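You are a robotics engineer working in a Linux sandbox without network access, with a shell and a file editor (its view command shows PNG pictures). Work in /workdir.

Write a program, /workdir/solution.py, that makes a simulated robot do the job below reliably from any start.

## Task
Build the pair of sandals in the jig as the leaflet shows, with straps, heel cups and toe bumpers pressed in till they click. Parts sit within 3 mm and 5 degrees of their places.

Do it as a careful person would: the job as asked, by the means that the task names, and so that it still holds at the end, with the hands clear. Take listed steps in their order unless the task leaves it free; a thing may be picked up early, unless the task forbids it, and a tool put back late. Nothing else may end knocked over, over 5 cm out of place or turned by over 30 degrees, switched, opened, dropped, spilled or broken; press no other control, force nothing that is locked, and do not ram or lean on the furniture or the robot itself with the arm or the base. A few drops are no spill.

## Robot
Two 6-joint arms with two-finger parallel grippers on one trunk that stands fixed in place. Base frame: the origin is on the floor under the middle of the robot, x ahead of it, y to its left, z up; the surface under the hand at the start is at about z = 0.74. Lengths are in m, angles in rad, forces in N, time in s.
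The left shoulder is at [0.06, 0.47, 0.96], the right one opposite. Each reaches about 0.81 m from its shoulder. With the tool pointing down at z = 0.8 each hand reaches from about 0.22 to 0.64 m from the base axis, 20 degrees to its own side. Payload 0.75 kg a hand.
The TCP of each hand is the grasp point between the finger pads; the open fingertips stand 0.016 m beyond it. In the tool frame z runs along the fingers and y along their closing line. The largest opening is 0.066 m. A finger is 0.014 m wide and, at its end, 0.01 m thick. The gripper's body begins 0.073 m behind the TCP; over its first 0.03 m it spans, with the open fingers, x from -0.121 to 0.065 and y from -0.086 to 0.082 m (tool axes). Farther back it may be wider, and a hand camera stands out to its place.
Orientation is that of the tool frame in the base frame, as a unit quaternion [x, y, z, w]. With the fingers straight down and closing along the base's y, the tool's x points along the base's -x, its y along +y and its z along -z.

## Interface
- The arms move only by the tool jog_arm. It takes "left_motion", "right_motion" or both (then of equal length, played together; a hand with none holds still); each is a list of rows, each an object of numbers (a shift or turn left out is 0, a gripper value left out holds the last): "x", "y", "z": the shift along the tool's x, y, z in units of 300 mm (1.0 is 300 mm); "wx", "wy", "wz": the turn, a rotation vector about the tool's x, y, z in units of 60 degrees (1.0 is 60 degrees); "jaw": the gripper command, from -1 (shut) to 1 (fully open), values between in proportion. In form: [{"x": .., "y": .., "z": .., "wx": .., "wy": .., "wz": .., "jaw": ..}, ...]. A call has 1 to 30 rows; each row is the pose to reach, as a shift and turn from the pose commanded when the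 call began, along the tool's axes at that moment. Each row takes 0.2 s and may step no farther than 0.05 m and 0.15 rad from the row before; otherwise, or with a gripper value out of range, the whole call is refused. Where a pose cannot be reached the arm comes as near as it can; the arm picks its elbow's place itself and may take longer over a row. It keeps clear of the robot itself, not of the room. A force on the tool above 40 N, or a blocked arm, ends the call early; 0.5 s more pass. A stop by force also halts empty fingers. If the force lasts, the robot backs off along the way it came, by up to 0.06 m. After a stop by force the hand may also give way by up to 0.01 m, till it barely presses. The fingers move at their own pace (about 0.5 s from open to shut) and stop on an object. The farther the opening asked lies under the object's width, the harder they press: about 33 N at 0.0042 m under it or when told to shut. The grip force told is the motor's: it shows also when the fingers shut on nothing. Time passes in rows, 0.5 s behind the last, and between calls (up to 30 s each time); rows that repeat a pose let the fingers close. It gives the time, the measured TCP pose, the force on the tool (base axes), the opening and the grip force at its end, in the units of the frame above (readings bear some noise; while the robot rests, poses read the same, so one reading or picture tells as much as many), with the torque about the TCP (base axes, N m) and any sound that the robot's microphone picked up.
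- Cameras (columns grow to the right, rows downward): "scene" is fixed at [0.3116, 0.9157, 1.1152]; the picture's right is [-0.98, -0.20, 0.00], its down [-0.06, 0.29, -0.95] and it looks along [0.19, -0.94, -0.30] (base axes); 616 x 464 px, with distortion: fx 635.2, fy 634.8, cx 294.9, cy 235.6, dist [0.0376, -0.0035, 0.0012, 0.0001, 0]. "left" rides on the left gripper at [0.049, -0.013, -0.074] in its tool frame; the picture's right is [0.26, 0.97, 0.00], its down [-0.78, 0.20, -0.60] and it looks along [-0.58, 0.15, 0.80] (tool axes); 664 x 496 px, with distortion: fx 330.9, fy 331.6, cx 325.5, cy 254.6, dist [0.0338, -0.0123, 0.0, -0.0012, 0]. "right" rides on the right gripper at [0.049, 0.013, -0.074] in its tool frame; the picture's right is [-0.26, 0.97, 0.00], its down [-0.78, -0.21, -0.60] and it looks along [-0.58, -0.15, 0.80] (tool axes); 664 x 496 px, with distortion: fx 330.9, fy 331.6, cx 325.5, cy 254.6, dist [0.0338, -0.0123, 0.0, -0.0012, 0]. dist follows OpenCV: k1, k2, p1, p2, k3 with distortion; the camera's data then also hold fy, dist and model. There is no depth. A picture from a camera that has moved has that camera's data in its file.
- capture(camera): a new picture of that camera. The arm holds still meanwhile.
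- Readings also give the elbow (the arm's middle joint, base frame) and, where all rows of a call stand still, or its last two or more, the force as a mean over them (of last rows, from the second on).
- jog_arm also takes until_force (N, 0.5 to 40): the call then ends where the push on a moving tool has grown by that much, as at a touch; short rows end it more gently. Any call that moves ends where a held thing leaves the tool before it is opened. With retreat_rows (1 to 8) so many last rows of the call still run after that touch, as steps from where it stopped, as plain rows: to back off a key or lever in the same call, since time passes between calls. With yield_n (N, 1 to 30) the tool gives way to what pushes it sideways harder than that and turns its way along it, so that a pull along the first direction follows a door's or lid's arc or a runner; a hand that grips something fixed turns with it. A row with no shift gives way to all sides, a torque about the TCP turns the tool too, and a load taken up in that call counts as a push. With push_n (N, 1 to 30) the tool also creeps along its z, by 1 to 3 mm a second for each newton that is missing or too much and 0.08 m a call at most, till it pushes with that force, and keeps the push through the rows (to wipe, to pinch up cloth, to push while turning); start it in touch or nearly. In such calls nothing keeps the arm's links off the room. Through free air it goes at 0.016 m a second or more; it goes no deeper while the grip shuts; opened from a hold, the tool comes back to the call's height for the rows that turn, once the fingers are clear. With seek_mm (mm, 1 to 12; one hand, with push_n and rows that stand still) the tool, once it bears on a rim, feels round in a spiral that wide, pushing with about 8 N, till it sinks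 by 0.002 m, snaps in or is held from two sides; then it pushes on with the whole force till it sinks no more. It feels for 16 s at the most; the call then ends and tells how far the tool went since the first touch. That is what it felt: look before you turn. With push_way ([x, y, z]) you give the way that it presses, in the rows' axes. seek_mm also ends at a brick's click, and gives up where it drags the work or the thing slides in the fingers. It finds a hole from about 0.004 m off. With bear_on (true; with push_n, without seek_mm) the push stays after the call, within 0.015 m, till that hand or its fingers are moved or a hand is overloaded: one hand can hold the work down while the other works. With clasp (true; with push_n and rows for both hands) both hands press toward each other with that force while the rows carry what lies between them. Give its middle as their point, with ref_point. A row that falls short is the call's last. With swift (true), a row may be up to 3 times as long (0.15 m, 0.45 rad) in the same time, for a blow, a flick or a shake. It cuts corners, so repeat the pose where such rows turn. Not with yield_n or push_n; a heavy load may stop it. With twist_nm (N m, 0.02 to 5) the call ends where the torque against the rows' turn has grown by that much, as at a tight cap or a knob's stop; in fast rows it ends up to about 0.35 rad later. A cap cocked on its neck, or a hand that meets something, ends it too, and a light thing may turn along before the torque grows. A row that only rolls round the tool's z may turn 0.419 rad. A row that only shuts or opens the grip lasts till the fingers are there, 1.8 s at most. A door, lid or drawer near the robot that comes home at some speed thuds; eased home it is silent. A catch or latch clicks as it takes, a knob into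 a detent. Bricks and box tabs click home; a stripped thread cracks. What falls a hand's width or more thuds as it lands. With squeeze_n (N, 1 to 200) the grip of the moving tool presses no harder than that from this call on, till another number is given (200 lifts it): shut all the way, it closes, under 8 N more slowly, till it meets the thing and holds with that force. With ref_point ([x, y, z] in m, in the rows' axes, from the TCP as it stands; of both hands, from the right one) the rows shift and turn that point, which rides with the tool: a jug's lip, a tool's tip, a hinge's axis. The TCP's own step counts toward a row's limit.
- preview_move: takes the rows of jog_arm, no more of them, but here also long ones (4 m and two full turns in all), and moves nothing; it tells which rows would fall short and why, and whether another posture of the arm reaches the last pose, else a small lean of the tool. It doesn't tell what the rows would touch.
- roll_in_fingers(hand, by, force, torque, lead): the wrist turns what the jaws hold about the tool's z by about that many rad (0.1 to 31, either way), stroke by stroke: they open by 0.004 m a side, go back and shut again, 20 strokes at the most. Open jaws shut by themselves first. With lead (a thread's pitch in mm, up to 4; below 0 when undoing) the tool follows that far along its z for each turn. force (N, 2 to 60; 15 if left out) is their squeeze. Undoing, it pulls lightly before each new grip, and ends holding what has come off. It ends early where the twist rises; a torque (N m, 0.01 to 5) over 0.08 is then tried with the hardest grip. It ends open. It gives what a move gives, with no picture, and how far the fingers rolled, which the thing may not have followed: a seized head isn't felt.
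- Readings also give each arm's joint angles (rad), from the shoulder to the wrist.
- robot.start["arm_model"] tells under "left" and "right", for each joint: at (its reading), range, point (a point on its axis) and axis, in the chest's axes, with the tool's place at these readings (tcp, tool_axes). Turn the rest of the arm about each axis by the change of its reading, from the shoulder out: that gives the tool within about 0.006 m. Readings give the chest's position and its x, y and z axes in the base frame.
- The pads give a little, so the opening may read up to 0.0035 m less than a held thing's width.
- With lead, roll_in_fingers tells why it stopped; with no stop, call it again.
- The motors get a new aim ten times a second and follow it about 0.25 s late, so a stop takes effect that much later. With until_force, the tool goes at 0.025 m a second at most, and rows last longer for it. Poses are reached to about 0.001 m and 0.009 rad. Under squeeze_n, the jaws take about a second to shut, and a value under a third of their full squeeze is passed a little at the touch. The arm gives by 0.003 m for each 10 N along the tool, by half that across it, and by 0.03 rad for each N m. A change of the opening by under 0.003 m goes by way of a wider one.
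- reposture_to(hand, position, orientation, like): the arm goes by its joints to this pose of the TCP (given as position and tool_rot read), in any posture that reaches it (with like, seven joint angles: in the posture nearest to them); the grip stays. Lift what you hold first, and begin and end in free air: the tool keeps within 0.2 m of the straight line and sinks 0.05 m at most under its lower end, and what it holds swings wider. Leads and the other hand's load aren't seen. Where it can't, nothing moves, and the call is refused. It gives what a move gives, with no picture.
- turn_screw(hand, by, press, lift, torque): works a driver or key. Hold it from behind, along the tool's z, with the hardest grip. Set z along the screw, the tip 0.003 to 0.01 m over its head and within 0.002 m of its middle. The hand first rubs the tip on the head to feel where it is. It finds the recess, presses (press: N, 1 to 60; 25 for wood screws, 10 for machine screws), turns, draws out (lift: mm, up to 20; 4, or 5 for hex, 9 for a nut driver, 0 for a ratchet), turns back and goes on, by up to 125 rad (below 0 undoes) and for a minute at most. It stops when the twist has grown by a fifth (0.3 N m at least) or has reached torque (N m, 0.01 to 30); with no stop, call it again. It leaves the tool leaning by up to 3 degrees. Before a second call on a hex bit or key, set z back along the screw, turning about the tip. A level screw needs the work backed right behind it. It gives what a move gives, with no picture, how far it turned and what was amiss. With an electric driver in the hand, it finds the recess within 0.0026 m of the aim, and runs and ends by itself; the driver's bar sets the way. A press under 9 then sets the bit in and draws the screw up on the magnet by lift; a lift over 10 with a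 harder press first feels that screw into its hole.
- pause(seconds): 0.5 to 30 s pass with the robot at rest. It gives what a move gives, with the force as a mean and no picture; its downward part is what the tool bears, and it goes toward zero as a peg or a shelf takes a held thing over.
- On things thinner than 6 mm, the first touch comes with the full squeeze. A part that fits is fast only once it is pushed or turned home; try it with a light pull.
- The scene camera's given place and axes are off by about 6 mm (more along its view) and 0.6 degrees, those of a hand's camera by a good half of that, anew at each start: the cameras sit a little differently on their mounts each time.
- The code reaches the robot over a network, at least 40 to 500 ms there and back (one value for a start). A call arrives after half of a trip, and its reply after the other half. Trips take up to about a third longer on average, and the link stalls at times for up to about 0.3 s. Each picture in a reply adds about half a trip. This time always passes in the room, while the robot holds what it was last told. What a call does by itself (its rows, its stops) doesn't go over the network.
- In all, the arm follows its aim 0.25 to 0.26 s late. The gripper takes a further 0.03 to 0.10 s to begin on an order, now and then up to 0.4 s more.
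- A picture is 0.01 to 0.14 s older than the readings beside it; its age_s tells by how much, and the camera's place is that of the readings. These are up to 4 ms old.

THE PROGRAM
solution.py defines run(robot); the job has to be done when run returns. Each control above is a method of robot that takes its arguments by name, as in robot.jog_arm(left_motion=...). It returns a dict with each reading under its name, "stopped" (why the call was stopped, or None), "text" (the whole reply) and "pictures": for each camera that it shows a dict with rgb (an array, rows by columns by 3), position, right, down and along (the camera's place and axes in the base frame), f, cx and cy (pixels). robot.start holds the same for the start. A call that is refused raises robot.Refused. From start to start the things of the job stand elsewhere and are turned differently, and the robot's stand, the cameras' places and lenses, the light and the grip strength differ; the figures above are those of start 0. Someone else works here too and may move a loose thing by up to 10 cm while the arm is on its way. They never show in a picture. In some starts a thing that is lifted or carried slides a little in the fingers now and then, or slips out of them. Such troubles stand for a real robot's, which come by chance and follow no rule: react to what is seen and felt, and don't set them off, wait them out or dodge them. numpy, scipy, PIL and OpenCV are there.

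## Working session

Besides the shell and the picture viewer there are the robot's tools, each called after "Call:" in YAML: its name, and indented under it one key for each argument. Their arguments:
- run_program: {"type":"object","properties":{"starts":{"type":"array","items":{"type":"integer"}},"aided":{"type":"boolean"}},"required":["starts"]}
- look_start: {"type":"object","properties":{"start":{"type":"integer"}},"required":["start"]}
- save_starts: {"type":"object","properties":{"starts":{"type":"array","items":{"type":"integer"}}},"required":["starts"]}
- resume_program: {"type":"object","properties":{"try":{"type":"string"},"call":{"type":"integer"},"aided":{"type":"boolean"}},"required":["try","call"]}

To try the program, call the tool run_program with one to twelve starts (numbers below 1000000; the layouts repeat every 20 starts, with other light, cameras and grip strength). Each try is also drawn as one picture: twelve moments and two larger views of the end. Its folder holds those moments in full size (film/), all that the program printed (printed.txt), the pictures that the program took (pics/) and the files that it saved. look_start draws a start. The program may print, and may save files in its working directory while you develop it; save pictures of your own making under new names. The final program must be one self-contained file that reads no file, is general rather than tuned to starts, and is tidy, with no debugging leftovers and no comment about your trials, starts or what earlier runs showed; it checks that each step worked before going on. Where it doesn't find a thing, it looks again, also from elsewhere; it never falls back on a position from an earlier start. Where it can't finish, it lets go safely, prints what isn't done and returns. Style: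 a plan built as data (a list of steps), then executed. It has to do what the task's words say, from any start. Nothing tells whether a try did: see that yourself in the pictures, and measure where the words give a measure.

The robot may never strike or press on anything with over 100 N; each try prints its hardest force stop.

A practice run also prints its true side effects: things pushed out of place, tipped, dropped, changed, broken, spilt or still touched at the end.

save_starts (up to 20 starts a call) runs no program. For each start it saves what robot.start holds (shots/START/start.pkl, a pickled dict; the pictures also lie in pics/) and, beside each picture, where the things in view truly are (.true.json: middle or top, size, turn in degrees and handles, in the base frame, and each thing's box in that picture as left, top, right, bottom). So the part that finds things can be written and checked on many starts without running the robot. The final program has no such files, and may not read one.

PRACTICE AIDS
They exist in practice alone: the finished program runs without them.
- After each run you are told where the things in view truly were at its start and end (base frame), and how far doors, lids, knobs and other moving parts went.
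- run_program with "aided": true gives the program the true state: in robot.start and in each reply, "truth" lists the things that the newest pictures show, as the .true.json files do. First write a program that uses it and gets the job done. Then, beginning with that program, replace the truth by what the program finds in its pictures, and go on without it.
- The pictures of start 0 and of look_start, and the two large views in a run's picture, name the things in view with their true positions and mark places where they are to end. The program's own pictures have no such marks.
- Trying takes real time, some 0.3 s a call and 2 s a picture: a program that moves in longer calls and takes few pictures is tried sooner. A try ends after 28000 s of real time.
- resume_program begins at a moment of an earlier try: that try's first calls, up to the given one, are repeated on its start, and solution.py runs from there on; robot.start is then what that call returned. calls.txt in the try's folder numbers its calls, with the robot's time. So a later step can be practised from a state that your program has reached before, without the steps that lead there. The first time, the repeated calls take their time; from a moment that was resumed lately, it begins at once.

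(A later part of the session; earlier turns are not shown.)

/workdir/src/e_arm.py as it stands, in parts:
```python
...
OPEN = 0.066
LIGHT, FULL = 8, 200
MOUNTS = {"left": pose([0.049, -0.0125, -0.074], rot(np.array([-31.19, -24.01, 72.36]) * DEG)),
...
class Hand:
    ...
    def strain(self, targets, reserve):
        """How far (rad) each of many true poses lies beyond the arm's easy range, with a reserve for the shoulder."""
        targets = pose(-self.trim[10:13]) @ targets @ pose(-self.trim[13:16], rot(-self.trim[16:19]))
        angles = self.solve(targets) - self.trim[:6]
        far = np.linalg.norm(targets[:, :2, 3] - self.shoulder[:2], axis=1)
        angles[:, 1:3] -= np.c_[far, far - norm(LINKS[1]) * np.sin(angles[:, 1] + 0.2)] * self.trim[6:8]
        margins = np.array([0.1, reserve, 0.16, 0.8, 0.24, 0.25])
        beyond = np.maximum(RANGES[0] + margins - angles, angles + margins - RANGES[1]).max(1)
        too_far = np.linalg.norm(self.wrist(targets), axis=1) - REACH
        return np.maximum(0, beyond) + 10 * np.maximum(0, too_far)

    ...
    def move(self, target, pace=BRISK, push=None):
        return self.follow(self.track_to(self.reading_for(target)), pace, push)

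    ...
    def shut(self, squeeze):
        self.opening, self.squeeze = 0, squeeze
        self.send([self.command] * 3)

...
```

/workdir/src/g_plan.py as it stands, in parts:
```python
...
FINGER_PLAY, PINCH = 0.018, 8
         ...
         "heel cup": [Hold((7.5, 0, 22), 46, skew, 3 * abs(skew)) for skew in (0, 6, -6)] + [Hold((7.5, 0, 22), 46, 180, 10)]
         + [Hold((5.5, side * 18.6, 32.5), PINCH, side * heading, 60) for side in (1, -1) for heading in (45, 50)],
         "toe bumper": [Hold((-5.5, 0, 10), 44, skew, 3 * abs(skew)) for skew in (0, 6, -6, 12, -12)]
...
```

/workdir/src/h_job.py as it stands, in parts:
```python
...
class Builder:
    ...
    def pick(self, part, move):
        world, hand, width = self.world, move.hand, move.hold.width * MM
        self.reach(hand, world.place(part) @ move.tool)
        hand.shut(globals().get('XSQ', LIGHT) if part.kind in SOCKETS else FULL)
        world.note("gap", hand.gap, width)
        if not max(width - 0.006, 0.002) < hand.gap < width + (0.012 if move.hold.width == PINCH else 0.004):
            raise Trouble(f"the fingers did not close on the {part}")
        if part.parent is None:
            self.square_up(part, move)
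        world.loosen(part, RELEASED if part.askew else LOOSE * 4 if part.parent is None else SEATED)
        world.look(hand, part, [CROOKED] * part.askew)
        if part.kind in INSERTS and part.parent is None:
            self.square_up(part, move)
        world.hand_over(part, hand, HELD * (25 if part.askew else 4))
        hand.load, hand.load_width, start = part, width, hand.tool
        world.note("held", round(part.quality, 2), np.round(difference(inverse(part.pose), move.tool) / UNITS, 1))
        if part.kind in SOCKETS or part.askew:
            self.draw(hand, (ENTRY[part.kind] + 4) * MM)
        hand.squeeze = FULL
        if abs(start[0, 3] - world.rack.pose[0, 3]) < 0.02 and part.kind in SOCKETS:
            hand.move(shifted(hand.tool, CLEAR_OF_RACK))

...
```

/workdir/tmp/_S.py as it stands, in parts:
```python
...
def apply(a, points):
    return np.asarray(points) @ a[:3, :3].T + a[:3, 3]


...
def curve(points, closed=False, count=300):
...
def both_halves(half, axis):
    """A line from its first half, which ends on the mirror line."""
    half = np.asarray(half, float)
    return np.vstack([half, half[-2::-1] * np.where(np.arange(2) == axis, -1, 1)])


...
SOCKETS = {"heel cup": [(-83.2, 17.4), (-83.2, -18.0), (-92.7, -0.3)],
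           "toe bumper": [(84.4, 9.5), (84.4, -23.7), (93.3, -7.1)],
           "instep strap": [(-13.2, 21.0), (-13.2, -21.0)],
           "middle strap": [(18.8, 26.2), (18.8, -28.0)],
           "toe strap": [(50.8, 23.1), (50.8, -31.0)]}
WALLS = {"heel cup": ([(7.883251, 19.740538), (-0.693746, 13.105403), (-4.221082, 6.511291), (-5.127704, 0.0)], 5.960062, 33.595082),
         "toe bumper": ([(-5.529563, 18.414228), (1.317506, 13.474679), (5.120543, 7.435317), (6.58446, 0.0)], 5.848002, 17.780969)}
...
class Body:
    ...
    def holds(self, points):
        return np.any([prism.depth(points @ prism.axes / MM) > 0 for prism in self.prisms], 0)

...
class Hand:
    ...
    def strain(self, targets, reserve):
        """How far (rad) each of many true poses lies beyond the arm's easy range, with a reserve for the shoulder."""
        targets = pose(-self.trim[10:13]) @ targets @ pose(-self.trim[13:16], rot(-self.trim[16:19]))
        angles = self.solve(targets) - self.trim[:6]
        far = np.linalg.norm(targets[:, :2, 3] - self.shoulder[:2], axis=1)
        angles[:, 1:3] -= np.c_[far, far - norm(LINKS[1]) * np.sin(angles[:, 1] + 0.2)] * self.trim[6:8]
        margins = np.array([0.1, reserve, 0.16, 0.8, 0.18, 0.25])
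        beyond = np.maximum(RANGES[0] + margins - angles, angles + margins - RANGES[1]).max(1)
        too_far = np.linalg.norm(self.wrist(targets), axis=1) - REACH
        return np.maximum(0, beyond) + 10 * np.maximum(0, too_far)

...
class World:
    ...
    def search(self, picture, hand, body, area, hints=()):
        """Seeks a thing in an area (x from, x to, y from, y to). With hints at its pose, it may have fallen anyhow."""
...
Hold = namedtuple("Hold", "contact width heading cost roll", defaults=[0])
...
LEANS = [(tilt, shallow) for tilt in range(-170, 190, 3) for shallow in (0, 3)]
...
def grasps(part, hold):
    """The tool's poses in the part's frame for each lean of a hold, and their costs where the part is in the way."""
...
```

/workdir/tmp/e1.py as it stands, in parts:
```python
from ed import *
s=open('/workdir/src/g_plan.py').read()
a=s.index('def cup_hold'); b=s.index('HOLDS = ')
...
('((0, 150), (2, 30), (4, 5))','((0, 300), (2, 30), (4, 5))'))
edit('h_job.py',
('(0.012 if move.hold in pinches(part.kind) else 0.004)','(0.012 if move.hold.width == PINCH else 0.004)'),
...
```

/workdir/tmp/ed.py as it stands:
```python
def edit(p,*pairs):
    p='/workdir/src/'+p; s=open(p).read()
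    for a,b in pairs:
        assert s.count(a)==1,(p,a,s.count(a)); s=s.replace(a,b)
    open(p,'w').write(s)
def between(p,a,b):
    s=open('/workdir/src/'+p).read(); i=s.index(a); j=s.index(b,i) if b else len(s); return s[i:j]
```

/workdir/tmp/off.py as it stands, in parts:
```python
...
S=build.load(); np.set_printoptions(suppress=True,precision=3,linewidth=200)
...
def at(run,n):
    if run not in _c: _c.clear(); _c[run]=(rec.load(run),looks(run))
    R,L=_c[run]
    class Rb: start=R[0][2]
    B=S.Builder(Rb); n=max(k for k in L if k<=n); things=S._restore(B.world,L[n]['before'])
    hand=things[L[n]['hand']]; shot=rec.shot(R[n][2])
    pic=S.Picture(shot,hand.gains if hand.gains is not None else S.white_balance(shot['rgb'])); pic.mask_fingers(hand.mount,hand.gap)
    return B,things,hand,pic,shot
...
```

```bash
cd /workdir/runs; for s in 3 9 13 6; do echo "== $s"; grep -E 'variant|draw |held|Trouble|!!|blocked| plan ' 023_start$s/log.txt | python -c "
import sys,re
cur=''
for l in sys.stdin:
    if ' plan ' in l: print(cur); cur=re.search(r'\((\d+), ',l).group(1)+' '+l.split('cost')[1].split('site')[0]
    elif 'variant' in l: cur+=l.split('variant')[1].strip()
    elif 'held [' in l or re.search(r'\] held',l): cur+=' yaw'+l.split()[-1].rstrip(']')+' |'
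    elif 'draw' in l:
        v=re.findall(r'-?[\d.]+',l.split('draw')[1]); cur+=' %s(%s,%d)'%(v[3],v[0],round((float(v[5])*.78+float(v[6])*.62)))
    else: cur+=' '+l.strip()[:50]
print(cur)"; done; tail -30 023_start9/log.txt | cut -c1-150 | head -22
```

```text
== 3
39 0 839 0 20
58  974 start 421 end 411 39 3 8
55  183 start 23 end 23 39 3 20 yaw-0.5 | 1.2(1.5,7) 20.1(3.0,0) 33.6(3.0,10)
55  177 start 31 end 55 45 0 8 yaw | 1.8(1.5,7) 2.6(3.0,12) 14.3(4.5,8) 32.3(4.5,5)
55  177 start 31 end 55 45 0 20 yaw-0.1 | 0.4(1.5,8) 4.6(3.0,1) 7.(3.0,-1) 27.8(3.0,4)
55  178 start 24 end 24 45 3 8 yaw0.1 | 0.4(1.5,7) 7.9(3.0,6) 13.6(3.0,10) 29.8(3.0,3)
55  178 start 24 end 24 45 3 20 yaw-0.7 | 0.4(1.5,6) 3.2(3.0,0) 6.2(3.0,-1) 8.3(3.0,11) 10.4(3.0,0) 12.3(3.0,3) 30.2(4.5,0)
== 9

52  143 start 24 end 22 39 0 8 yaw-0.8 | 1.3(1.5,4) 11.5(3.0,5) 15.5(3.0,8) 37.6(3.0,5)
52  145 start 25 end 23 39 0 20 yaw-0.4 | -0.1(1.5,2) 3.5(3.0,5) 6.1(3.0,10) 9.9(3.0,5) 12.3(3.0,2) 30.4(3.0,7)
52  180 start 22 end 22 39 3 8 yaw-0.3 | 1.2(1.5,7) 12.1(3.0,4) 20.7(3.0,3) 34.6(3.0,12)
52  180 start 22 end 22 39 3 20 yaw-0.7 | 1.5(1.5,8) 10.2(3.0,5) 16.1(3.0,3) 30.4(3.0,11)
52  147 start 27 end 35 45 0 8 yaw-0.6 | -0.1(1.5,5) 10.1(3.0,2) 22.2(3.0,4)
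55  143 start 28 end 24 45 0 20 yaw-0.6 | -1.3(1.5,4) 0.4(3.0,9) 2.4(4.5,-1) 8.(6.0,7) 11.1(6.0,2) 30.1(6.0,2)
52  175 start 22 end 22 45 3 8 yaw-0.7 | 0.7(1.5,3) 9.9(3.0,6) !! [141] stopped in row 8 (right hand): the held t Trouble: the left heel cup slipped from the finger
== 13

58  619 start 257 end 259 39 0 8
52  141 start 22 end 22 39 0 20 yaw-0.4 | 0.9(1.5,7) 14.2(3.0,0) 31.4(3.0,8)
52  180 start 22 end 22 39 3 8 yaw-0.5 | 7.2(1.5,11) 27.(1.5,-2)
52  180 start 22 end 22 39 3 20 yaw-0.4 | 3.9(1.5,5) 11.(1.5,3) 27.8(1.5,3)
52  130 start 22 end 22 45 0 8 yaw-0.6 | 2.6(1.5,12) 11.8(1.5,4) 23.9(1.5,10)
52  130 start 22 end 22 45 0 20 yaw-0.6 | 1.1(1.5,13) 6.5(3.0,-2) 8.3(3.0,13) 35.7(4.5,6)
52  175 start 22 end 22 45 3 8 yaw-1.1 | 1.8(1.5,13) 13.2(3.0,0) 32.3(3.0,3)
52  175 start 22 end 22 45 3 20 yaw-1.1 | 0.2(1.5,10) 1.(3.0,-3) 2.8(4.5,-8) 31.7(6.0,-1)
== 6
39 0 839 0 20
58  951 start 410 end 399 39 3 8
55  183 start 24 end 23 39 3 20 yaw-0.2 | 3.1(1.5,8) 23.1(1.5,8)
58  148 start 25 end 25 45 0 8 yaw-0.8 | 1.1(1.5,7) 9.8(3.0,2) 23.4(3.0,8)
55  156 start 29 end 37 45 0 20 yaw | 2.5(1.5,8) 2.2(1.5,8) 3.9(3.0,3) 8.2(4.5,1) 10.(4.5,8) 14.6(6.0,2) 47.1(6.0,9)
55  178 start 24 end 24 45 3 8 yaw-0.8 | 1.6(1.5,3) 8.7(3.0,0) 11.9(3.0,5) 33.1(3.0,4)
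55  178 start 24 end 24 45 3 20 yaw-0.9 | 0.7(1.5,9) 2.2(3.0,2) 6.3(4.5,-7) 28.(4.5,5)
[140]   draw 3.0 [-0.2  2.8  9.9] 0.0065 [4.6, 3.6, -3.4]
   !! [141] stopped in row 8 (right hand): the held thing left the tool; the commanded pose is now the measured one None  [-1.1, 0.2, 0.3] [0.7, 0.9, 
Trouble: the left heel cup slipped from the fingers.
Traceback (most recent call last):
  File "solution.py", line 1949, in run
    _run(rec)
    ~~~~^^^^^
  File "solution.py", line 1831, in run
    finished = all(builder.do(step) for step in PLAN)
  File "solution.py", line 1831, in <genexpr>
    finished = all(builder.do(step) for step in PLAN)
                   ~~~~~~~~~~^^^^^^
  File "solution.py", line 1908, in _do2
    return _do(self, step)
  File "solution.py", line 1821, in do
    getattr(self, step.action)(*step.arguments)
    ~~~~~~~~~~~~~~~~~~~~~~~~~~^^^^^^^^^^^^^^^^^
  File "solution.py", line 1965, in _cycle
    self.locate(part)
    ~~~~~~~~~~~^^^^^^
  File "solution.py", line 1469, in locate
    hints = [self.place_of(seat_site)] + ([] if part.last_place is None else [part.last_place])
```

```bash
cd /workdir/tmp; python - <<'E'
from ed import edit
edit('e_arm.py',("margins = np.array([0.1, reserve, 0.16, 0.8, 0.24, 0.25])","margins = np.array([0.1, reserve, 0.16, 0.8, 0.18, 0.25])"))
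E
cat > t24.py <<'E'
from off import *
B,T,h,p,shot=at('023_start13',20)
part=B.parts['heel cup',1]
line=S.curve(S.both_halves(S.WALLS['heel cup'][0],1))
for i in range(0,70,8): print(line[i],np.degrees(np.arctan2(*(line[i]-line[i+1])[::-1])).round())
for c,hd in (((5.5,18.6),45),((3.4,17.1),45),((3.4,17.1),50),((1.8,15.7),50),((0.5,14.4),55)):
    hold=S.Hold((*c,32.5),8,hd,0); tools,costs=S.grasps(part,hold)
    out=[]
    for t in (52,55,58):
      for sh in (0,3):
        k=S.LEANS.index((t,sh)); 
        # closing gap and twist by dense pad points
        g=np.stack(np.meshgrid(np.linspace(0,.03,61),np.linspace(0,1,25)),-1).reshape(-1,2)
        xz=np.c_[-0.003-.36*g[:,0]+g[:,1]*(.012+.55*g[:,0]),.016-g[:,0]]
        ys=np.arange(-.014,.014,.0001)
        P=np.c_[np.repeat(xz[:,0],len(ys)),np.tile(ys,len(xz)),np.repeat(xz[:,1],len(ys))]
        inside=part.holds(S.apply(tools[k],P)); Q=P[inside]; W=S.apply(tools[k],Q)
        al=W[:,:2]@[np.cos(hd*S.DEG),np.sin(hd*S.DEG)]*1000
        out.append('%d/%d c%d gap%.1f [%.0f %.0f] in@%.0f out@%.0f'%(t,sh,costs[k]-15*sh,np.ptp(Q[:,1])*1000,al.min(),al.max(),al[Q[:,1]<Q[:,1].min()+.0002].mean(),al[Q[:,1]>Q[:,1].max()-.0002].mean()))
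    print(c,hd,out[:4])
E
python t24.py
```

```text
[ 7.883 19.741] 24.0
[ 6.684 19.169] 27.0
[ 5.515 18.521] 31.0
[ 4.382 17.802] 34.0
[ 3.289 17.014] 38.0
[ 2.242 16.161] 41.0
[ 1.246 15.247] 44.0
[ 0.305 14.277] 48.0
[-0.576 13.252] 51.0
(5.5, 18.6) 45 ['52/0 c0 gap7.3 [1 22] in@16 out@12', '52/3 c0 gap6.7 [2 19] in@11 out@12', '55/0 c6 gap8.5 [-1 22] in@-0 out@11', '55/3 c0 gap7.5 [0 19] in@1 out@12']
(3.4, 17.1) 45 ['52/0 c12 gap9.1 [-2 20] in@-2 out@11', '52/3 c6 gap8.0 [-1 17] in@0 out@11', '55/0 c12 gap11.0 [-4 20] in@-4 out@11', '55/3 c6 gap9.7 [-3 16] in@-3 out@11']
(3.4, 17.1) 50 ['52/0 c6 gap8.1 [-1 21] in@17 out@10', '52/3 c0 gap7.3 [0 17] in@2 out@10', '55/0 c12 gap9.4 [-3 21] in@-2 out@10', '55/3 c6 gap8.4 [-2 17] in@-2 out@10']
(1.8, 15.7) 50 ['52/0 c12 gap9.5 [-3 19] in@-3 out@10', '52/3 c12 gap8.6 [-2 15] in@-1 out@10', '55/0 c12 gap11.2 [-5 19] in@-4 out@10', '55/3 c12 gap10.2 [-4 15] in@-4 out@10']
(0.5, 14.4) 55 ['52/0 c12 gap9.5 [-4 18] in@-3 out@10', '52/3 c12 gap8.7 [-3 14] in@-2 out@10', '55/0 c12 gap11.2 [-6 18] in@-6 out@10', '55/3 c12 gap9.9 [-5 14] in@-5 out@10']
```

```bash
cd /workdir/tmp; python - <<'E'
from ed import edit
edit('e_arm.py',("LIGHT, FULL = 8, 200","LIGHT, FIRM, FULL = 8, 20, 200"))
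edit('h_job.py',
("hand.shut(globals().get('XSQ', LIGHT) if part.kind in SOCKETS else FULL)","hand.shut(FIRM if move.hold.width == PINCH else LIGHT if part.kind in SOCKETS else FULL)"))
edit('g_plan.py',("for heading in (45, 50)]","for heading in (42, 46, 50)]"))
E
cd ..; python mk.py
```

```text
1956 lines
```

Call:
run_program:
  starts: [20,21,23,24,26,27,28,29,30,32,33,35]
  aided: true

```text
start 20: the program ran to its end; ended at 972 s after 493 calls; force stops 0; side effects: none; picture: runs/024_start20/film.png
truly, at the start (base frame, m): left outsole middle [0.487, 0.14, 0.746], turned -4.0 degrees; left footbed middle [0.445, 0.25, 0.746], turned -10.0 degrees; heel cushion middle [0.517, 0.38, 0.75], turned 15.0 degrees; ball cushion middle [0.579, 0.366, 0.75], turned 7.0 degrees; shank middle [0.464, 0.372, 0.747], turned -29.0 degrees; right outsole middle [0.482, -0.233, 0.746], turned -4.0 degrees; right footbed middle [0.48, -0.358, 0.746], turned 10.0 degrees; heel cushion middle [0.343, -0.425, 0.75], turned 29.0 degrees; ball cushion middle [0.455, -0.483, 0.75], turned 1.0 degrees; shank middle [0.467, -0.441, 0.747], turned 24.0 degrees; heel cup middle [0.64, -0.007, 0.77], turned 0.0 degrees; toe bumper middle [0.64, 0.076, 0.762], turned 0.0 degrees; instep strap middle [0.64, 0.159, 0.777], turned 0.0 degrees; middle strap middle [0.64, 0.242, 0.772], turned 0.0 degrees; toe strap middle [0.64, 0.325, 0.768], turned 0.0 degrees; heel cup middle [0.64, -0.093, 0.77], turned 0.0 degrees
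truly, at the end (base frame, m): left outsole middle [0.464, 0.01, 0.751], turned 0.0 degrees; left footbed middle [0.464, 0.01, 0.763], turned 0.0 degrees; heel cushion middle [0.399, 0.012, 0.76], turned 16.0 degrees; ball cushion middle [0.5, 0.01, 0.76], turned 2.0 degrees; right outsole middle [0.464, -0.11, 0.751], turned 0.0 degrees; right footbed middle [0.464, -0.111, 0.763], turned 0.0 degrees; heel cushion middle [0.4, -0.113, 0.76], turned 28.0 degrees; ball cushion middle [0.501, -0.11, 0.76], turned 0.0 degrees; heel cup middle [0.378, 0.012, 0.777], turned 1.0 degrees; toe bumper middle [0.551, 0.006, 0.769], turned 1.0 degrees; instep strap middle [0.451, 0.012, 0.784], turned 1.0 degrees; middle strap middle [0.483, 0.012, 0.779], turned 0.0 degrees; toe strap middle [0.515, 0.009, 0.774], turned 0.0 degrees; heel cup middle [0.378, -0.112, 0.777], turned 0.0 degrees; toe bumper middle [0.551, -0.106, 0.769], turned 0.0 degrees; instep strap middle [0.451, -0.113, 0.784], turned 0.0 degrees
Both sandals are built.
calls 493 pics 125 real 1191 cpu 123

start 21: the program ran to its end; ended at 934 s after 475 calls; force stops 0; side effects: none; picture: runs/024_start21/film.png
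truly, at the start (base frame, m): left outsole middle [0.469, 0.135, 0.746], turned 1.0 degrees; left footbed middle [0.428, 0.257, 0.746], turned 8.0 degrees; heel cushion middle [0.356, 0.366, 0.75], turned 2.0 degrees; ball cushion middle [0.415, 0.388, 0.75], turned 22.0 degrees; shank middle [0.585, 0.354, 0.747], turned -19.0 degrees; right outsole middle [0.451, -0.249, 0.746], turned 2.0 degrees; right footbed middle [0.438, -0.359, 0.746], turned 10.0 degrees; heel cushion middle [0.386, -0.485, 0.75], turned -12.0 degrees; ball cushion middle [0.437, -0.47, 0.75], turned 3.0 degrees; shank middle [0.557, -0.475, 0.747], turned 11.0 degrees; heel cup middle [0.64, -0.007, 0.77], turned 0.0 degrees; toe bumper middle [0.64, 0.076, 0.762], turned 0.0 degrees; instep strap middle [0.64, 0.159, 0.777], turned 0.0 degrees; middle strap middle [0.64, 0.242, 0.772], turned 0.0 degrees; toe strap middle [0.64, 0.325, 0.768], turned 0.0 degrees; heel cup middle [0.64, -0.093, 0.77], turned 0.0 degrees
truly, at the end (base frame, m): left outsole middle [0.464, 0.011, 0.751], turned 0.0 degrees; left footbed middle [0.464, 0.011, 0.763], turned 0.0 degrees; heel cushion middle [0.399, 0.013, 0.76], turned 11.0 degrees; ball cushion middle [0.5, 0.011, 0.76], turned 0.0 degrees; right outsole middle [0.464, -0.11, 0.751], turned 0.0 degrees; right footbed middle [0.464, -0.111, 0.763], turned 0.0 degrees; heel cushion middle [0.399, -0.112, 0.76], turned -3.0 degrees; heel cup middle [0.378, 0.012, 0.777], turned 0.0 degrees; toe bumper middle [0.551, 0.006, 0.769], turned 0.0 degrees; instep strap middle [0.451, 0.013, 0.784], turned 0.0 degrees; middle strap middle [0.483, 0.012, 0.779], turned 0.0 degrees; toe strap middle [0.515, 0.009, 0.774], turned 0.0 degrees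; heel cup middle [0.378, -0.112, 0.777], turned 0.0 degrees; toe bumper middle [0.551, -0.106, 0.769], turned 0.0 degrees; instep strap middle [0.451, -0.113, 0.784], turned 0.0 degrees; middle strap middle [0.483, -0.112, 0.779], turned -1.0 degrees
Both sandals are built.
calls 475 pics 125 real 1139 cpu 121

start 23: the program ran to its end; ended at 1089 s after 491 calls; force stops 0; side effects: none; picture: runs/024_start23/film.png
truly, at the start (base frame, m): left outsole middle [0.492, 0.15, 0.746], turned -1.0 degrees; left footbed middle [0.443, 0.256, 0.746], turned 0.0 degrees; heel cushion middle [0.406, 0.362, 0.75], turned 16.0 degrees; ball cushion middle [0.451, 0.355, 0.75], turned 1.0 degrees; shank middle [0.5, 0.391, 0.747], turned 6.0 degrees; right outsole middle [0.437, -0.227, 0.746], turned 0.0 degrees; right footbed middle [0.434, -0.37, 0.746], turned -3.0 degrees; heel cushion middle [0.37, -0.441, 0.75], turned -4.0 degrees; ball cushion middle [0.415, -0.487, 0.75], turned 11.0 degrees; shank middle [0.529, -0.485, 0.747], turned -4.0 degrees; heel cup middle [0.64, -0.007, 0.77], turned 0.0 degrees; toe bumper middle [0.64, 0.076, 0.762], turned 0.0 degrees; instep strap middle [0.64, 0.159, 0.777], turned 0.0 degrees; middle strap middle [0.64, 0.242, 0.772], turned 0.0 degrees; toe strap middle [0.64, 0.325, 0.768], turned 0.0 degrees; heel cup middle [0.64, -0.093, 0.77], turned 0.0 degrees
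truly, at the end (base frame, m): left outsole middle [0.464, 0.01, 0.751], turned 0.0 degrees; left footbed middle [0.464, 0.01, 0.763], turned 1.0 degrees; heel cushion middle [0.4, 0.012, 0.76], turned 10.0 degrees; ball cushion middle [0.501, 0.01, 0.76], turned 1.0 degrees; right outsole middle [0.464, -0.111, 0.751], turned 0.0 degrees; right footbed middle [0.464, -0.111, 0.763], turned 0.0 degrees; heel cushion middle [0.399, -0.113, 0.76], turned -2.0 degrees; ball cushion middle [0.5, -0.111, 0.76], turned 0.0 degrees; heel cup middle [0.378, 0.012, 0.777], turned 1.0 degrees; toe bumper middle [0.551, 0.006, 0.769], turned 1.0 degrees; instep strap middle [0.451, 0.012, 0.784], turned 1.0 degrees; middle strap middle [0.483, 0.012, 0.779], turned 0.0 degrees; toe strap middle [0.515, 0.009, 0.774], turned 1.0 degrees; heel cup middle [0.378, -0.112, 0.777], turned 0.0 degrees; toe bumper middle [0.551, -0.106, 0.769], turned 0.0 degrees; instep strap middle [0.451, -0.113, 0.784], turned -1.0 degrees
Both sandals are built.
calls 491 pics 125 real 1264 cpu 125

start 24: the program ran to its end; ended at 918 s after 474 calls; force stops 0; side effects: none; picture: runs/024_start24/film.png
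truly, at the start (base frame, m): left outsole middle [0.489, 0.149, 0.746], turned 4.0 degrees; left footbed middle [0.496, 0.268, 0.746], turned -5.0 degrees; heel cushion middle [0.356, 0.262, 0.75], turned -23.0 degrees; ball cushion middle [0.459, 0.361, 0.75], turned -21.0 degrees; shank middle [0.559, 0.366, 0.747], turned -14.0 degrees; right outsole middle [0.507, -0.221, 0.746], turned 0.0 degrees; right footbed middle [0.437, -0.356, 0.746], turned -12.0 degrees; heel cushion middle [0.438, -0.493, 0.75], turned 9.0 degrees; ball cushion middle [0.579, -0.432, 0.75], turned 9.0 degrees; shank middle [0.534, -0.471, 0.747], turned 2.0 degrees; heel cup middle [0.64, -0.007, 0.77], turned 0.0 degrees; toe bumper middle [0.64, 0.076, 0.762], turned 0.0 degrees; instep strap middle [0.64, 0.159, 0.777], turned 0.0 degrees; middle strap middle [0.64, 0.242, 0.772], turned 0.0 degrees; toe strap middle [0.64, 0.325, 0.768], turned 0.0 degrees; heel cup middle [0.64, -0.093, 0.77], turned 0.0 degrees
truly, at the end (base frame, m): left outsole middle [0.464, 0.01, 0.751], turned 1.0 degrees; left footbed middle [0.464, 0.01, 0.763], turned 0.0 degrees; heel cushion middle [0.4, 0.012, 0.76], turned -22.0 degrees; ball cushion middle [0.501, 0.01, 0.76], turned -179.0 degrees; right outsole middle [0.464, -0.11, 0.751], turned -1.0 degrees; right footbed middle [0.464, -0.11, 0.763], turned -1.0 degrees; heel cushion middle [0.4, -0.112, 0.76], turned 10.0 degrees; ball cushion middle [0.501, -0.111, 0.76], turned -1.0 degrees; heel cup middle [0.378, 0.011, 0.777], turned 0.0 degrees; toe bumper middle [0.551, 0.006, 0.769], turned 0.0 degrees; instep strap middle [0.451, 0.012, 0.784], turned 1.0 degrees; middle strap middle [0.483, 0.012, 0.779], turned 0.0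 degrees; toe strap middle [0.515, 0.009, 0.774], turned 1.0 degrees; heel cup middle [0.378, -0.111, 0.777], turned 0.0 degrees; toe bumper middle [0.551, -0.106, 0.769], turned -1.0 degrees; instep strap middle [0.451, -0.112, 0.784], turned -1.0 degrees
Both sandals are built.
calls 474 pics 130 real 1170 cpu 125

start 26: the program ran to its end; ended at 949 s after 485 calls; force stops 0; side effects: none; picture: runs/024_start26/film.png
truly, at the start (base frame, m): left outsole middle [0.429, 0.13, 0.746], turned -1.0 degrees; left footbed middle [0.458, 0.257, 0.746], turned -10.0 degrees; heel cushion middle [0.354, 0.383, 0.75], turned -20.0 degrees; ball cushion middle [0.424, 0.341, 0.75], turned -4.0 degrees; shank middle [0.483, 0.336, 0.747], turned -10.0 degrees; right outsole middle [0.458, -0.247, 0.746], turned 6.0 degrees; right footbed middle [0.459, -0.367, 0.746], turned 1.0 degrees; heel cushion middle [0.378, -0.457, 0.75], turned 15.0 degrees; ball cushion middle [0.441, -0.483, 0.75], turned -20.0 degrees; shank middle [0.463, -0.435, 0.747], turned -7.0 degrees; heel cup middle [0.64, -0.007, 0.77], turned 0.0 degrees; toe bumper middle [0.64, 0.076, 0.762], turned 0.0 degrees; instep strap middle [0.64, 0.159, 0.777], turned 0.0 degrees; middle strap middle [0.64, 0.242, 0.772], turned 0.0 degrees; toe strap middle [0.64, 0.325, 0.768], turned 0.0 degrees; heel cup middle [0.64, -0.093, 0.77], turned 0.0 degrees
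truly, at the end (base frame, m): left outsole middle [0.464, 0.01, 0.751], turned 0.0 degrees; left footbed middle [0.464, 0.011, 0.763], turned 0.0 degrees; heel cushion middle [0.4, 0.012, 0.76], turned -16.0 degrees; ball cushion middle [0.501, 0.011, 0.76], turned 0.0 degrees; right outsole middle [0.464, -0.11, 0.751], turned 0.0 degrees; right footbed middle [0.464, -0.111, 0.763], turned 0.0 degrees; heel cushion middle [0.399, -0.113, 0.76], turned 13.0 degrees; ball cushion middle [0.5, -0.111, 0.76], turned -2.0 degrees; heel cup middle [0.378, 0.012, 0.777], turned 2.0 degrees; toe bumper middle [0.551, 0.006, 0.769], turned 1.0 degrees; instep strap middle [0.451, 0.013, 0.784], turned 1.0 degrees; middle strap middle [0.483, 0.012, 0.779], turned 1.0 degrees; toe strap middle [0.515, 0.009, 0.774], turned 0.0 degrees; heel cup middle [0.378, -0.112, 0.777], turned 0.0 degrees; toe bumper middle [0.551, -0.106, 0.769], turned 0.0 degrees; instep strap middle [0.451, -0.113, 0.784], turned 0.0 degrees
Trouble: the right hand did not get to the left heel cup. Both sandals are built.
calls 485 pics 126 real 1207 cpu 131

start 27: the program ran to its end; ended at 894 s after 461 calls; force stops 0; side effects: none; picture: runs/024_start27/film.png
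truly, at the start (base frame, m): left outsole middle [0.469, 0.154, 0.746], turned 2.0 degrees; left footbed middle [0.444, 0.272, 0.746], turned -2.0 degrees; heel cushion middle [0.38, 0.354, 0.75], turned 39.0 degrees; ball cushion middle [0.452, 0.356, 0.75], turned -20.0 degrees; shank middle [0.558, 0.369, 0.747], turned -18.0 degrees; right outsole middle [0.5, -0.239, 0.746], turned 8.0 degrees; right footbed middle [0.426, -0.35, 0.746], turned 3.0 degrees; heel cushion middle [0.365, -0.44, 0.75], turned 24.0 degrees; ball cushion middle [0.501, -0.48, 0.75], turned -36.0 degrees; shank middle [0.589, -0.435, 0.747], turned 23.0 degrees; heel cup middle [0.64, -0.007, 0.77], turned 0.0 degrees; toe bumper middle [0.64, 0.076, 0.762], turned 0.0 degrees; instep strap middle [0.64, 0.159, 0.777], turned 0.0 degrees; middle strap middle [0.64, 0.242, 0.772], turned 0.0 degrees; toe strap middle [0.64, 0.325, 0.768], turned 0.0 degrees; heel cup middle [0.64, -0.093, 0.77], turned 0.0 degrees
truly, at the end (base frame, m): left outsole middle [0.464, 0.01, 0.751], turned 0.0 degrees; left footbed middle [0.464, 0.01, 0.763], turned 1.0 degrees; heel cushion middle [0.399, 0.012, 0.76], turned 41.0 degrees; ball cushion middle [0.5, 0.01, 0.76], turned -179.0 degrees; right outsole middle [0.464, -0.111, 0.751], turned 0.0 degrees; right footbed middle [0.464, -0.111, 0.763], turned 0.0 degrees; heel cushion middle [0.399, -0.113, 0.76], turned 18.0 degrees; ball cushion middle [0.5, -0.111, 0.76], turned 0.0 degrees; heel cup middle [0.378, 0.011, 0.777], turned 1.0 degrees; toe bumper middle [0.551, 0.006, 0.769], turned 0.0 degrees; instep strap middle [0.451, 0.012, 0.784], turned 1.0 degrees; middle strap middle [0.483, 0.012, 0.779], turned 1.0 degrees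; toe strap middle [0.515, 0.009, 0.774], turned 1.0 degrees; heel cup middle [0.378, -0.112, 0.777], turned 0.0 degrees; toe bumper middle [0.551, -0.106, 0.769], turned 0.0 degrees; instep strap middle [0.451, -0.113, 0.784], turned 0.0 degrees
Both sandals are built.
calls 461 pics 122 real 1115 cpu 120

start 28: the program ran to its end; ended at 1106 s after 505 calls; force stops 0; side effects: none; picture: runs/024_start28/film.png
truly, at the start (base frame, m): left outsole middle [0.478, 0.139, 0.746], turned 5.0 degrees; left footbed middle [0.453, 0.261, 0.746], turned -9.0 degrees; heel cushion middle [0.342, 0.339, 0.75], turned -11.0 degrees; ball cushion middle [0.443, 0.379, 0.75], turned 19.0 degrees; shank middle [0.531, 0.371, 0.747], turned -14.0 degrees; right outsole middle [0.442, -0.24, 0.746], turned 10.0 degrees; right footbed middle [0.437, -0.37, 0.746], turned -2.0 degrees; heel cushion middle [0.469, -0.489, 0.75], turned 3.0 degrees; ball cushion middle [0.412, -0.483, 0.75], turned -3.0 degrees; shank middle [0.592, -0.449, 0.747], turned -16.0 degrees; heel cup middle [0.64, -0.007, 0.77], turned 0.0 degrees; toe bumper middle [0.64, 0.076, 0.762], turned 0.0 degrees; instep strap middle [0.64, 0.159, 0.777], turned 0.0 degrees; middle strap middle [0.64, 0.242, 0.772], turned 0.0 degrees; toe strap middle [0.64, 0.325, 0.768], turned 0.0 degrees; heel cup middle [0.64, -0.093, 0.77], turned 0.0 degrees
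truly, at the end (base frame, m): left outsole middle [0.464, 0.01, 0.751], turned 0.0 degrees; left footbed middle [0.464, 0.01, 0.763], turned 1.0 degrees; heel cushion middle [0.399, 0.012, 0.76], turned -6.0 degrees; ball cushion middle [0.501, 0.011, 0.76], turned 1.0 degrees; right outsole middle [0.464, -0.11, 0.751], turned 0.0 degrees; right footbed middle [0.464, -0.11, 0.763], turned 0.0 degrees; heel cushion middle [0.4, -0.112, 0.76], turned -61.0 degrees; ball cushion middle [0.5, -0.11, 0.76], turned -1.0 degrees; heel cup middle [0.378, 0.012, 0.777], turned 1.0 degrees; toe bumper middle [0.551, 0.006, 0.769], turned 0.0 degrees; instep strap middle [0.451, 0.013, 0.784], turned 1.0 degrees; middle strap middle [0.483, 0.012, 0.779], turned 0.0 degrees; toe strap middle [0.515, 0.009, 0.774], turned 1.0 degrees; heel cup middle [0.378, -0.112, 0.777], turned 0.0 degrees; toe bumper middle [0.551, -0.106, 0.769], turned 0.0 degrees; instep strap middle [0.451, -0.113, 0.784], turned -1.0 degrees
Trouble: the right heel cushion slipped from the fingers. Both sandals are built.
calls 505 pics 130 real 1272 cpu 131

start 29: the program ran to its end; ended at 950 s after 467 calls; force stops 0; side effects: none; picture: runs/024_start29/film.png
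truly, at the start (base frame, m): left outsole middle [0.46, 0.138, 0.746], turned 0.0 degrees; left footbed middle [0.492, 0.268, 0.746], turned -4.0 degrees; heel cushion middle [0.427, 0.387, 0.75], turned -26.0 degrees; ball cushion middle [0.352, 0.229, 0.75], turned 10.0 degrees; shank middle [0.488, 0.346, 0.747], turned -21.0 degrees; right outsole middle [0.461, -0.247, 0.746], turned 6.0 degrees; right footbed middle [0.436, -0.361, 0.746], turned 0.0 degrees; heel cushion middle [0.371, -0.467, 0.75], turned -35.0 degrees; ball cushion middle [0.434, -0.45, 0.75], turned 21.0 degrees; shank middle [0.574, -0.432, 0.747], turned -14.0 degrees; heel cup middle [0.64, -0.007, 0.77], turned 0.0 degrees; toe bumper middle [0.64, 0.076, 0.762], turned 0.0 degrees; instep strap middle [0.64, 0.159, 0.777], turned 0.0 degrees; middle strap middle [0.64, 0.242, 0.772], turned 0.0 degrees; toe strap middle [0.64, 0.325, 0.768], turned 0.0 degrees; heel cup middle [0.64, -0.093, 0.77], turned 0.0 degrees
truly, at the end (base frame, m): left outsole middle [0.464, 0.01, 0.751], turned 0.0 degrees; left footbed middle [0.464, 0.011, 0.763], turned 0.0 degrees; heel cushion middle [0.4, 0.012, 0.76], turned -22.0 degrees; ball cushion middle [0.501, 0.01, 0.76], turned 1.0 degrees; right outsole middle [0.464, -0.11, 0.751], turned 0.0 degrees; right footbed middle [0.464, -0.11, 0.763], turned -1.0 degrees; heel cushion middle [0.4, -0.112, 0.76], turned -44.0 degrees; ball cushion middle [0.501, -0.111, 0.76], turned -1.0 degrees; heel cup middle [0.378, 0.012, 0.777], turned 0.0 degrees; toe bumper middle [0.551, 0.006, 0.769], turned 0.0 degrees; instep strap middle [0.451, 0.013, 0.784], turned 1.0 degrees; middle strap middle [0.483, 0.012, 0.779], turned 0.0 degrees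; toe strap middle [0.515, 0.009, 0.774], turned 0.0 degrees; heel cup middle [0.378, -0.112, 0.777], turned 0.0 degrees; toe bumper middle [0.551, -0.106, 0.769], turned 0.0 degrees; middle strap middle [0.483, -0.112, 0.779], turned 0.0 degrees
Both sandals are built.
calls 467 pics 124 real 1187 cpu 120

start 30: the program ran to its end; ended at 1072 s after 539 calls; force stops 0; side effects: none; picture: runs/024_start30/film.png
truly, at the start (base frame, m): left outsole middle [0.511, 0.129, 0.746], turned 3.0 degrees; left footbed middle [0.48, 0.259, 0.746], turned 7.0 degrees; heel cushion middle [0.455, 0.357, 0.75], turned 4.0 degrees; ball cushion middle [0.501, 0.388, 0.75], turned -25.0 degrees; shank middle [0.585, 0.375, 0.747], turned 18.0 degrees; right outsole middle [0.433, -0.226, 0.746], turned -4.0 degrees; right footbed middle [0.451, -0.369, 0.746], turned 2.0 degrees; heel cushion middle [0.431, -0.47, 0.75], turned 5.0 degrees; ball cushion middle [0.539, -0.479, 0.75], turned 11.0 degrees; shank middle [0.482, -0.48, 0.747], turned 29.0 degrees; heel cup middle [0.64, -0.007, 0.77], turned 0.0 degrees; toe bumper middle [0.64, 0.076, 0.762], turned 0.0 degrees; instep strap middle [0.64, 0.159, 0.777], turned 0.0 degrees; middle strap middle [0.64, 0.242, 0.772], turned 0.0 degrees; toe strap middle [0.64, 0.325, 0.768], turned 0.0 degrees; heel cup middle [0.64, -0.093, 0.77], turned 0.0 degrees
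truly, at the end (base frame, m): left outsole middle [0.464, 0.01, 0.751], turned 0.0 degrees; left footbed middle [0.464, 0.01, 0.763], turned 0.0 degrees; heel cushion middle [0.4, 0.012, 0.76], turned 1.0 degrees; ball cushion middle [0.501, 0.011, 0.76], turned 1.0 degrees; right outsole middle [0.464, -0.11, 0.751], turned 0.0 degrees; right footbed middle [0.464, -0.111, 0.763], turned 0.0 degrees; heel cushion middle [0.4, -0.112, 0.76], turned 4.0 degrees; ball cushion middle [0.501, -0.11, 0.76], turned -2.0 degrees; heel cup middle [0.378, 0.012, 0.777], turned 0.0 degrees; toe bumper middle [0.551, 0.006, 0.769], turned 1.0 degrees; instep strap middle [0.451, 0.013, 0.784], turned 1.0 degrees; middle strap middle [0.483, 0.012, 0.779], turned 0.0 degrees; toe strap middle [0.515, 0.009, 0.774], turned 1.0 degrees; heel cup middle [0.378, -0.112, 0.777], turned 0.0 degrees; toe bumper middle [0.551, -0.106, 0.769], turned 0.0 degrees; instep strap middle [0.451, -0.113, 0.784], turned 0.0 degrees
Both sandals are built.
calls 539 pics 135 real 1357 cpu 130

start 32: the program ran to its end; ended at 987 s after 509 calls; force stops 0; side effects: none; picture: runs/024_start32/film.png
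truly, at the start (base frame, m): left outsole middle [0.478, 0.139, 0.746], turned 1.0 degrees; left footbed middle [0.478, 0.243, 0.746], turned 2.0 degrees; heel cushion middle [0.374, 0.376, 0.75], turned 20.0 degrees; ball cushion middle [0.455, 0.384, 0.75], turned 32.0 degrees; shank middle [0.569, 0.313, 0.747], turned 23.0 degrees; right outsole middle [0.454, -0.242, 0.746], turned -6.0 degrees; right footbed middle [0.486, -0.355, 0.746], turned -5.0 degrees; heel cushion middle [0.352, -0.455, 0.75], turned -21.0 degrees; ball cushion middle [0.456, -0.476, 0.75], turned 25.0 degrees; shank middle [0.527, -0.463, 0.747], turned 8.0 degrees; heel cup middle [0.64, -0.007, 0.77], turned 0.0 degrees; toe bumper middle [0.64, 0.076, 0.762], turned 0.0 degrees; instep strap middle [0.64, 0.159, 0.777], turned 0.0 degrees; middle strap middle [0.64, 0.242, 0.772], turned 0.0 degrees; toe strap middle [0.64, 0.325, 0.768], turned 0.0 degrees; heel cup middle [0.64, -0.093, 0.77], turned 0.0 degrees
truly, at the end (base frame, m): left outsole middle [0.464, 0.01, 0.751], turned 0.0 degrees; left footbed middle [0.464, 0.011, 0.763], turned 0.0 degrees; heel cushion middle [0.399, 0.012, 0.76], turned 23.0 degrees; ball cushion middle [0.5, 0.011, 0.76], turned 1.0 degrees; right outsole middle [0.464, -0.111, 0.751], turned 0.0 degrees; right footbed middle [0.464, -0.111, 0.763], turned 0.0 degrees; heel cushion middle [0.399, -0.113, 0.76], turned -23.0 degrees; ball cushion middle [0.5, -0.111, 0.76], turned 0.0 degrees; heel cup middle [0.378, 0.012, 0.777], turned 1.0 degrees; toe bumper middle [0.551, 0.006, 0.769], turned 0.0 degrees; instep strap middle [0.451, 0.013, 0.784], turned 1.0 degrees; middle strap middle [0.483, 0.012, 0.779], turned 0.0 degrees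; toe strap middle [0.515, 0.009, 0.774], turned 0.0 degrees; heel cup middle [0.378, -0.112, 0.777], turned 0.0 degrees; toe bumper middle [0.551, -0.106, 0.769], turned 0.0 degrees; instep strap middle [0.451, -0.113, 0.784], turned 0.0 degrees
Both sandals are built.
calls 507 pics 139 real 1291 cpu 164

start 33: the program ran to its end; ended at 1207 s after 582 calls; force stops 0; side effects: none; picture: runs/024_start33/film.png
truly, at the start (base frame, m): left outsole middle [0.494, 0.12, 0.746], turned 0.0 degrees; left footbed middle [0.479, 0.258, 0.746], turned -8.0 degrees; heel cushion middle [0.47, 0.383, 0.75], turned 24.0 degrees; ball cushion middle [0.402, 0.384, 0.75], turned -11.0 degrees; shank middle [0.505, 0.329, 0.747], turned 2.0 degrees; right outsole middle [0.491, -0.242, 0.746], turned 8.0 degrees; right footbed middle [0.454, -0.353, 0.746], turned 5.0 degrees; heel cushion middle [0.347, -0.449, 0.75], turned -14.0 degrees; ball cushion middle [0.431, -0.457, 0.75], turned 10.0 degrees; shank middle [0.581, -0.428, 0.747], turned 11.0 degrees; heel cup middle [0.64, -0.007, 0.77], turned 0.0 degrees; toe bumper middle [0.64, 0.076, 0.762], turned 0.0 degrees; instep strap middle [0.64, 0.159, 0.777], turned 0.0 degrees; middle strap middle [0.64, 0.242, 0.772], turned 0.0 degrees; toe strap middle [0.64, 0.325, 0.768], turned 0.0 degrees; heel cup middle [0.64, -0.093, 0.77], turned 0.0 degrees
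truly, at the end (base frame, m): left outsole middle [0.465, 0.01, 0.751], turned 0.0 degrees; left footbed middle [0.464, 0.01, 0.763], turned 1.0 degrees; heel cushion middle [0.4, 0.012, 0.76], turned 26.0 degrees; ball cushion middle [0.501, 0.01, 0.76], turned -179.0 degrees; right outsole middle [0.464, -0.11, 0.751], turned -1.0 degrees; right footbed middle [0.464, -0.11, 0.763], turned -1.0 degrees; heel cushion middle [0.4, -0.111, 0.76], turned -46.0 degrees; ball cushion middle [0.501, -0.11, 0.76], turned -1.0 degrees; heel cup middle [0.378, 0.011, 0.777], turned 1.0 degrees; toe bumper middle [0.551, 0.006, 0.769], turned 1.0 degrees; instep strap middle [0.451, 0.012, 0.784], turned 1.0 degrees; middle strap middle [0.483, 0.012, 0.779], turned 1.0 degrees; toe strap middle [0.515, 0.009, 0.774], turned 1.0 degrees; heel cup middle [0.378, -0.111, 0.777], turned 0.0 degrees; toe bumper middle [0.551, -0.106, 0.769], turned 0.0 degrees; instep strap middle [0.451, -0.112, 0.784], turned -1.0 degrees
Both sandals are built.
calls 582 pics 145 real 1484 cpu 159

start 35: the program ran to its end; ended at 814 s after 321 calls; force stops 0; side effects: none; picture: runs/024_start35/film.png
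truly, at the start (base frame, m): left outsole middle [0.481, 0.135, 0.746], turned -7.0 degrees; left footbed middle [0.501, 0.25, 0.746], turned 0.0 degrees; heel cushion middle [0.349, 0.36, 0.75], turned -21.0 degrees; ball cushion middle [0.429, 0.375, 0.75], turned 10.0 degrees; shank middle [0.566, 0.378, 0.747], turned 30.0 degrees; right outsole middle [0.492, -0.249, 0.746], turned 6.0 degrees; right footbed middle [0.501, -0.368, 0.746], turned 1.0 degrees; heel cushion middle [0.361, -0.403, 0.75], turned 30.0 degrees; ball cushion middle [0.444, -0.471, 0.75], turned -4.0 degrees; shank middle [0.531, -0.442, 0.747], turned -29.0 degrees; heel cup middle [0.64, -0.007, 0.77], turned 0.0 degrees; toe bumper middle [0.64, 0.076, 0.762], turned 0.0 degrees; instep strap middle [0.64, 0.159, 0.777], turned 0.0 degrees; middle strap middle [0.64, 0.242, 0.772], turned 0.0 degrees; toe strap middle [0.64, 0.325, 0.768], turned 0.0 degrees; heel cup middle [0.64, -0.093, 0.77], turned 0.0 degrees
truly, at the end (base frame, m): left outsole middle [0.464, 0.01, 0.751], turned 0.0 degrees; left footbed middle [0.464, 0.009, 0.763], turned 0.0 degrees; heel cushion middle [0.399, 0.012, 0.76], turned -25.0 degrees; ball cushion middle [0.5, 0.01, 0.76], turned 0.0 degrees; right outsole middle [0.465, -0.11, 0.751], turned 0.0 degrees; right footbed middle [0.464, -0.11, 0.763], turned 0.0 degrees; heel cushion middle [0.399, -0.112, 0.76], turned 23.0 degrees; ball cushion middle [0.5, -0.109, 0.76], turned -1.0 degrees; heel cup middle [0.462, -0.016, 0.766], turned 72.0 degrees; toe bumper middle [0.64, 0.076, 0.762], turned 0.0 degrees; instep strap middle [0.64, 0.159, 0.777], turned 0.0 degrees; middle strap middle [0.64, 0.242, 0.772], turned 0.0 degrees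; toe strap middle [0.64, 0.325, 0.768], turned 0.0 degrees; heel cup middle [0.378, -0.112, 0.777], turned 0.0 degrees; toe bumper middle [0.64, -0.176, 0.762], turned 0.0 degrees; instep strap middle [0.64, -0.259, 0.777], turned 0.0 degrees
Trouble: no hand can take the left heel cup where it lies. Trouble: no hand can take the left heel cup where it lies. Trouble: no hand can take the left heel cup where it lies. Trouble: no hand can take the left heel cup where it lies. Trouble: no hand can take the left heel cup where it lies. Not done: left heel cup, left toe bumper, right toe bumper, 
calls 321 pics 95 real 1453 cpu 382
```

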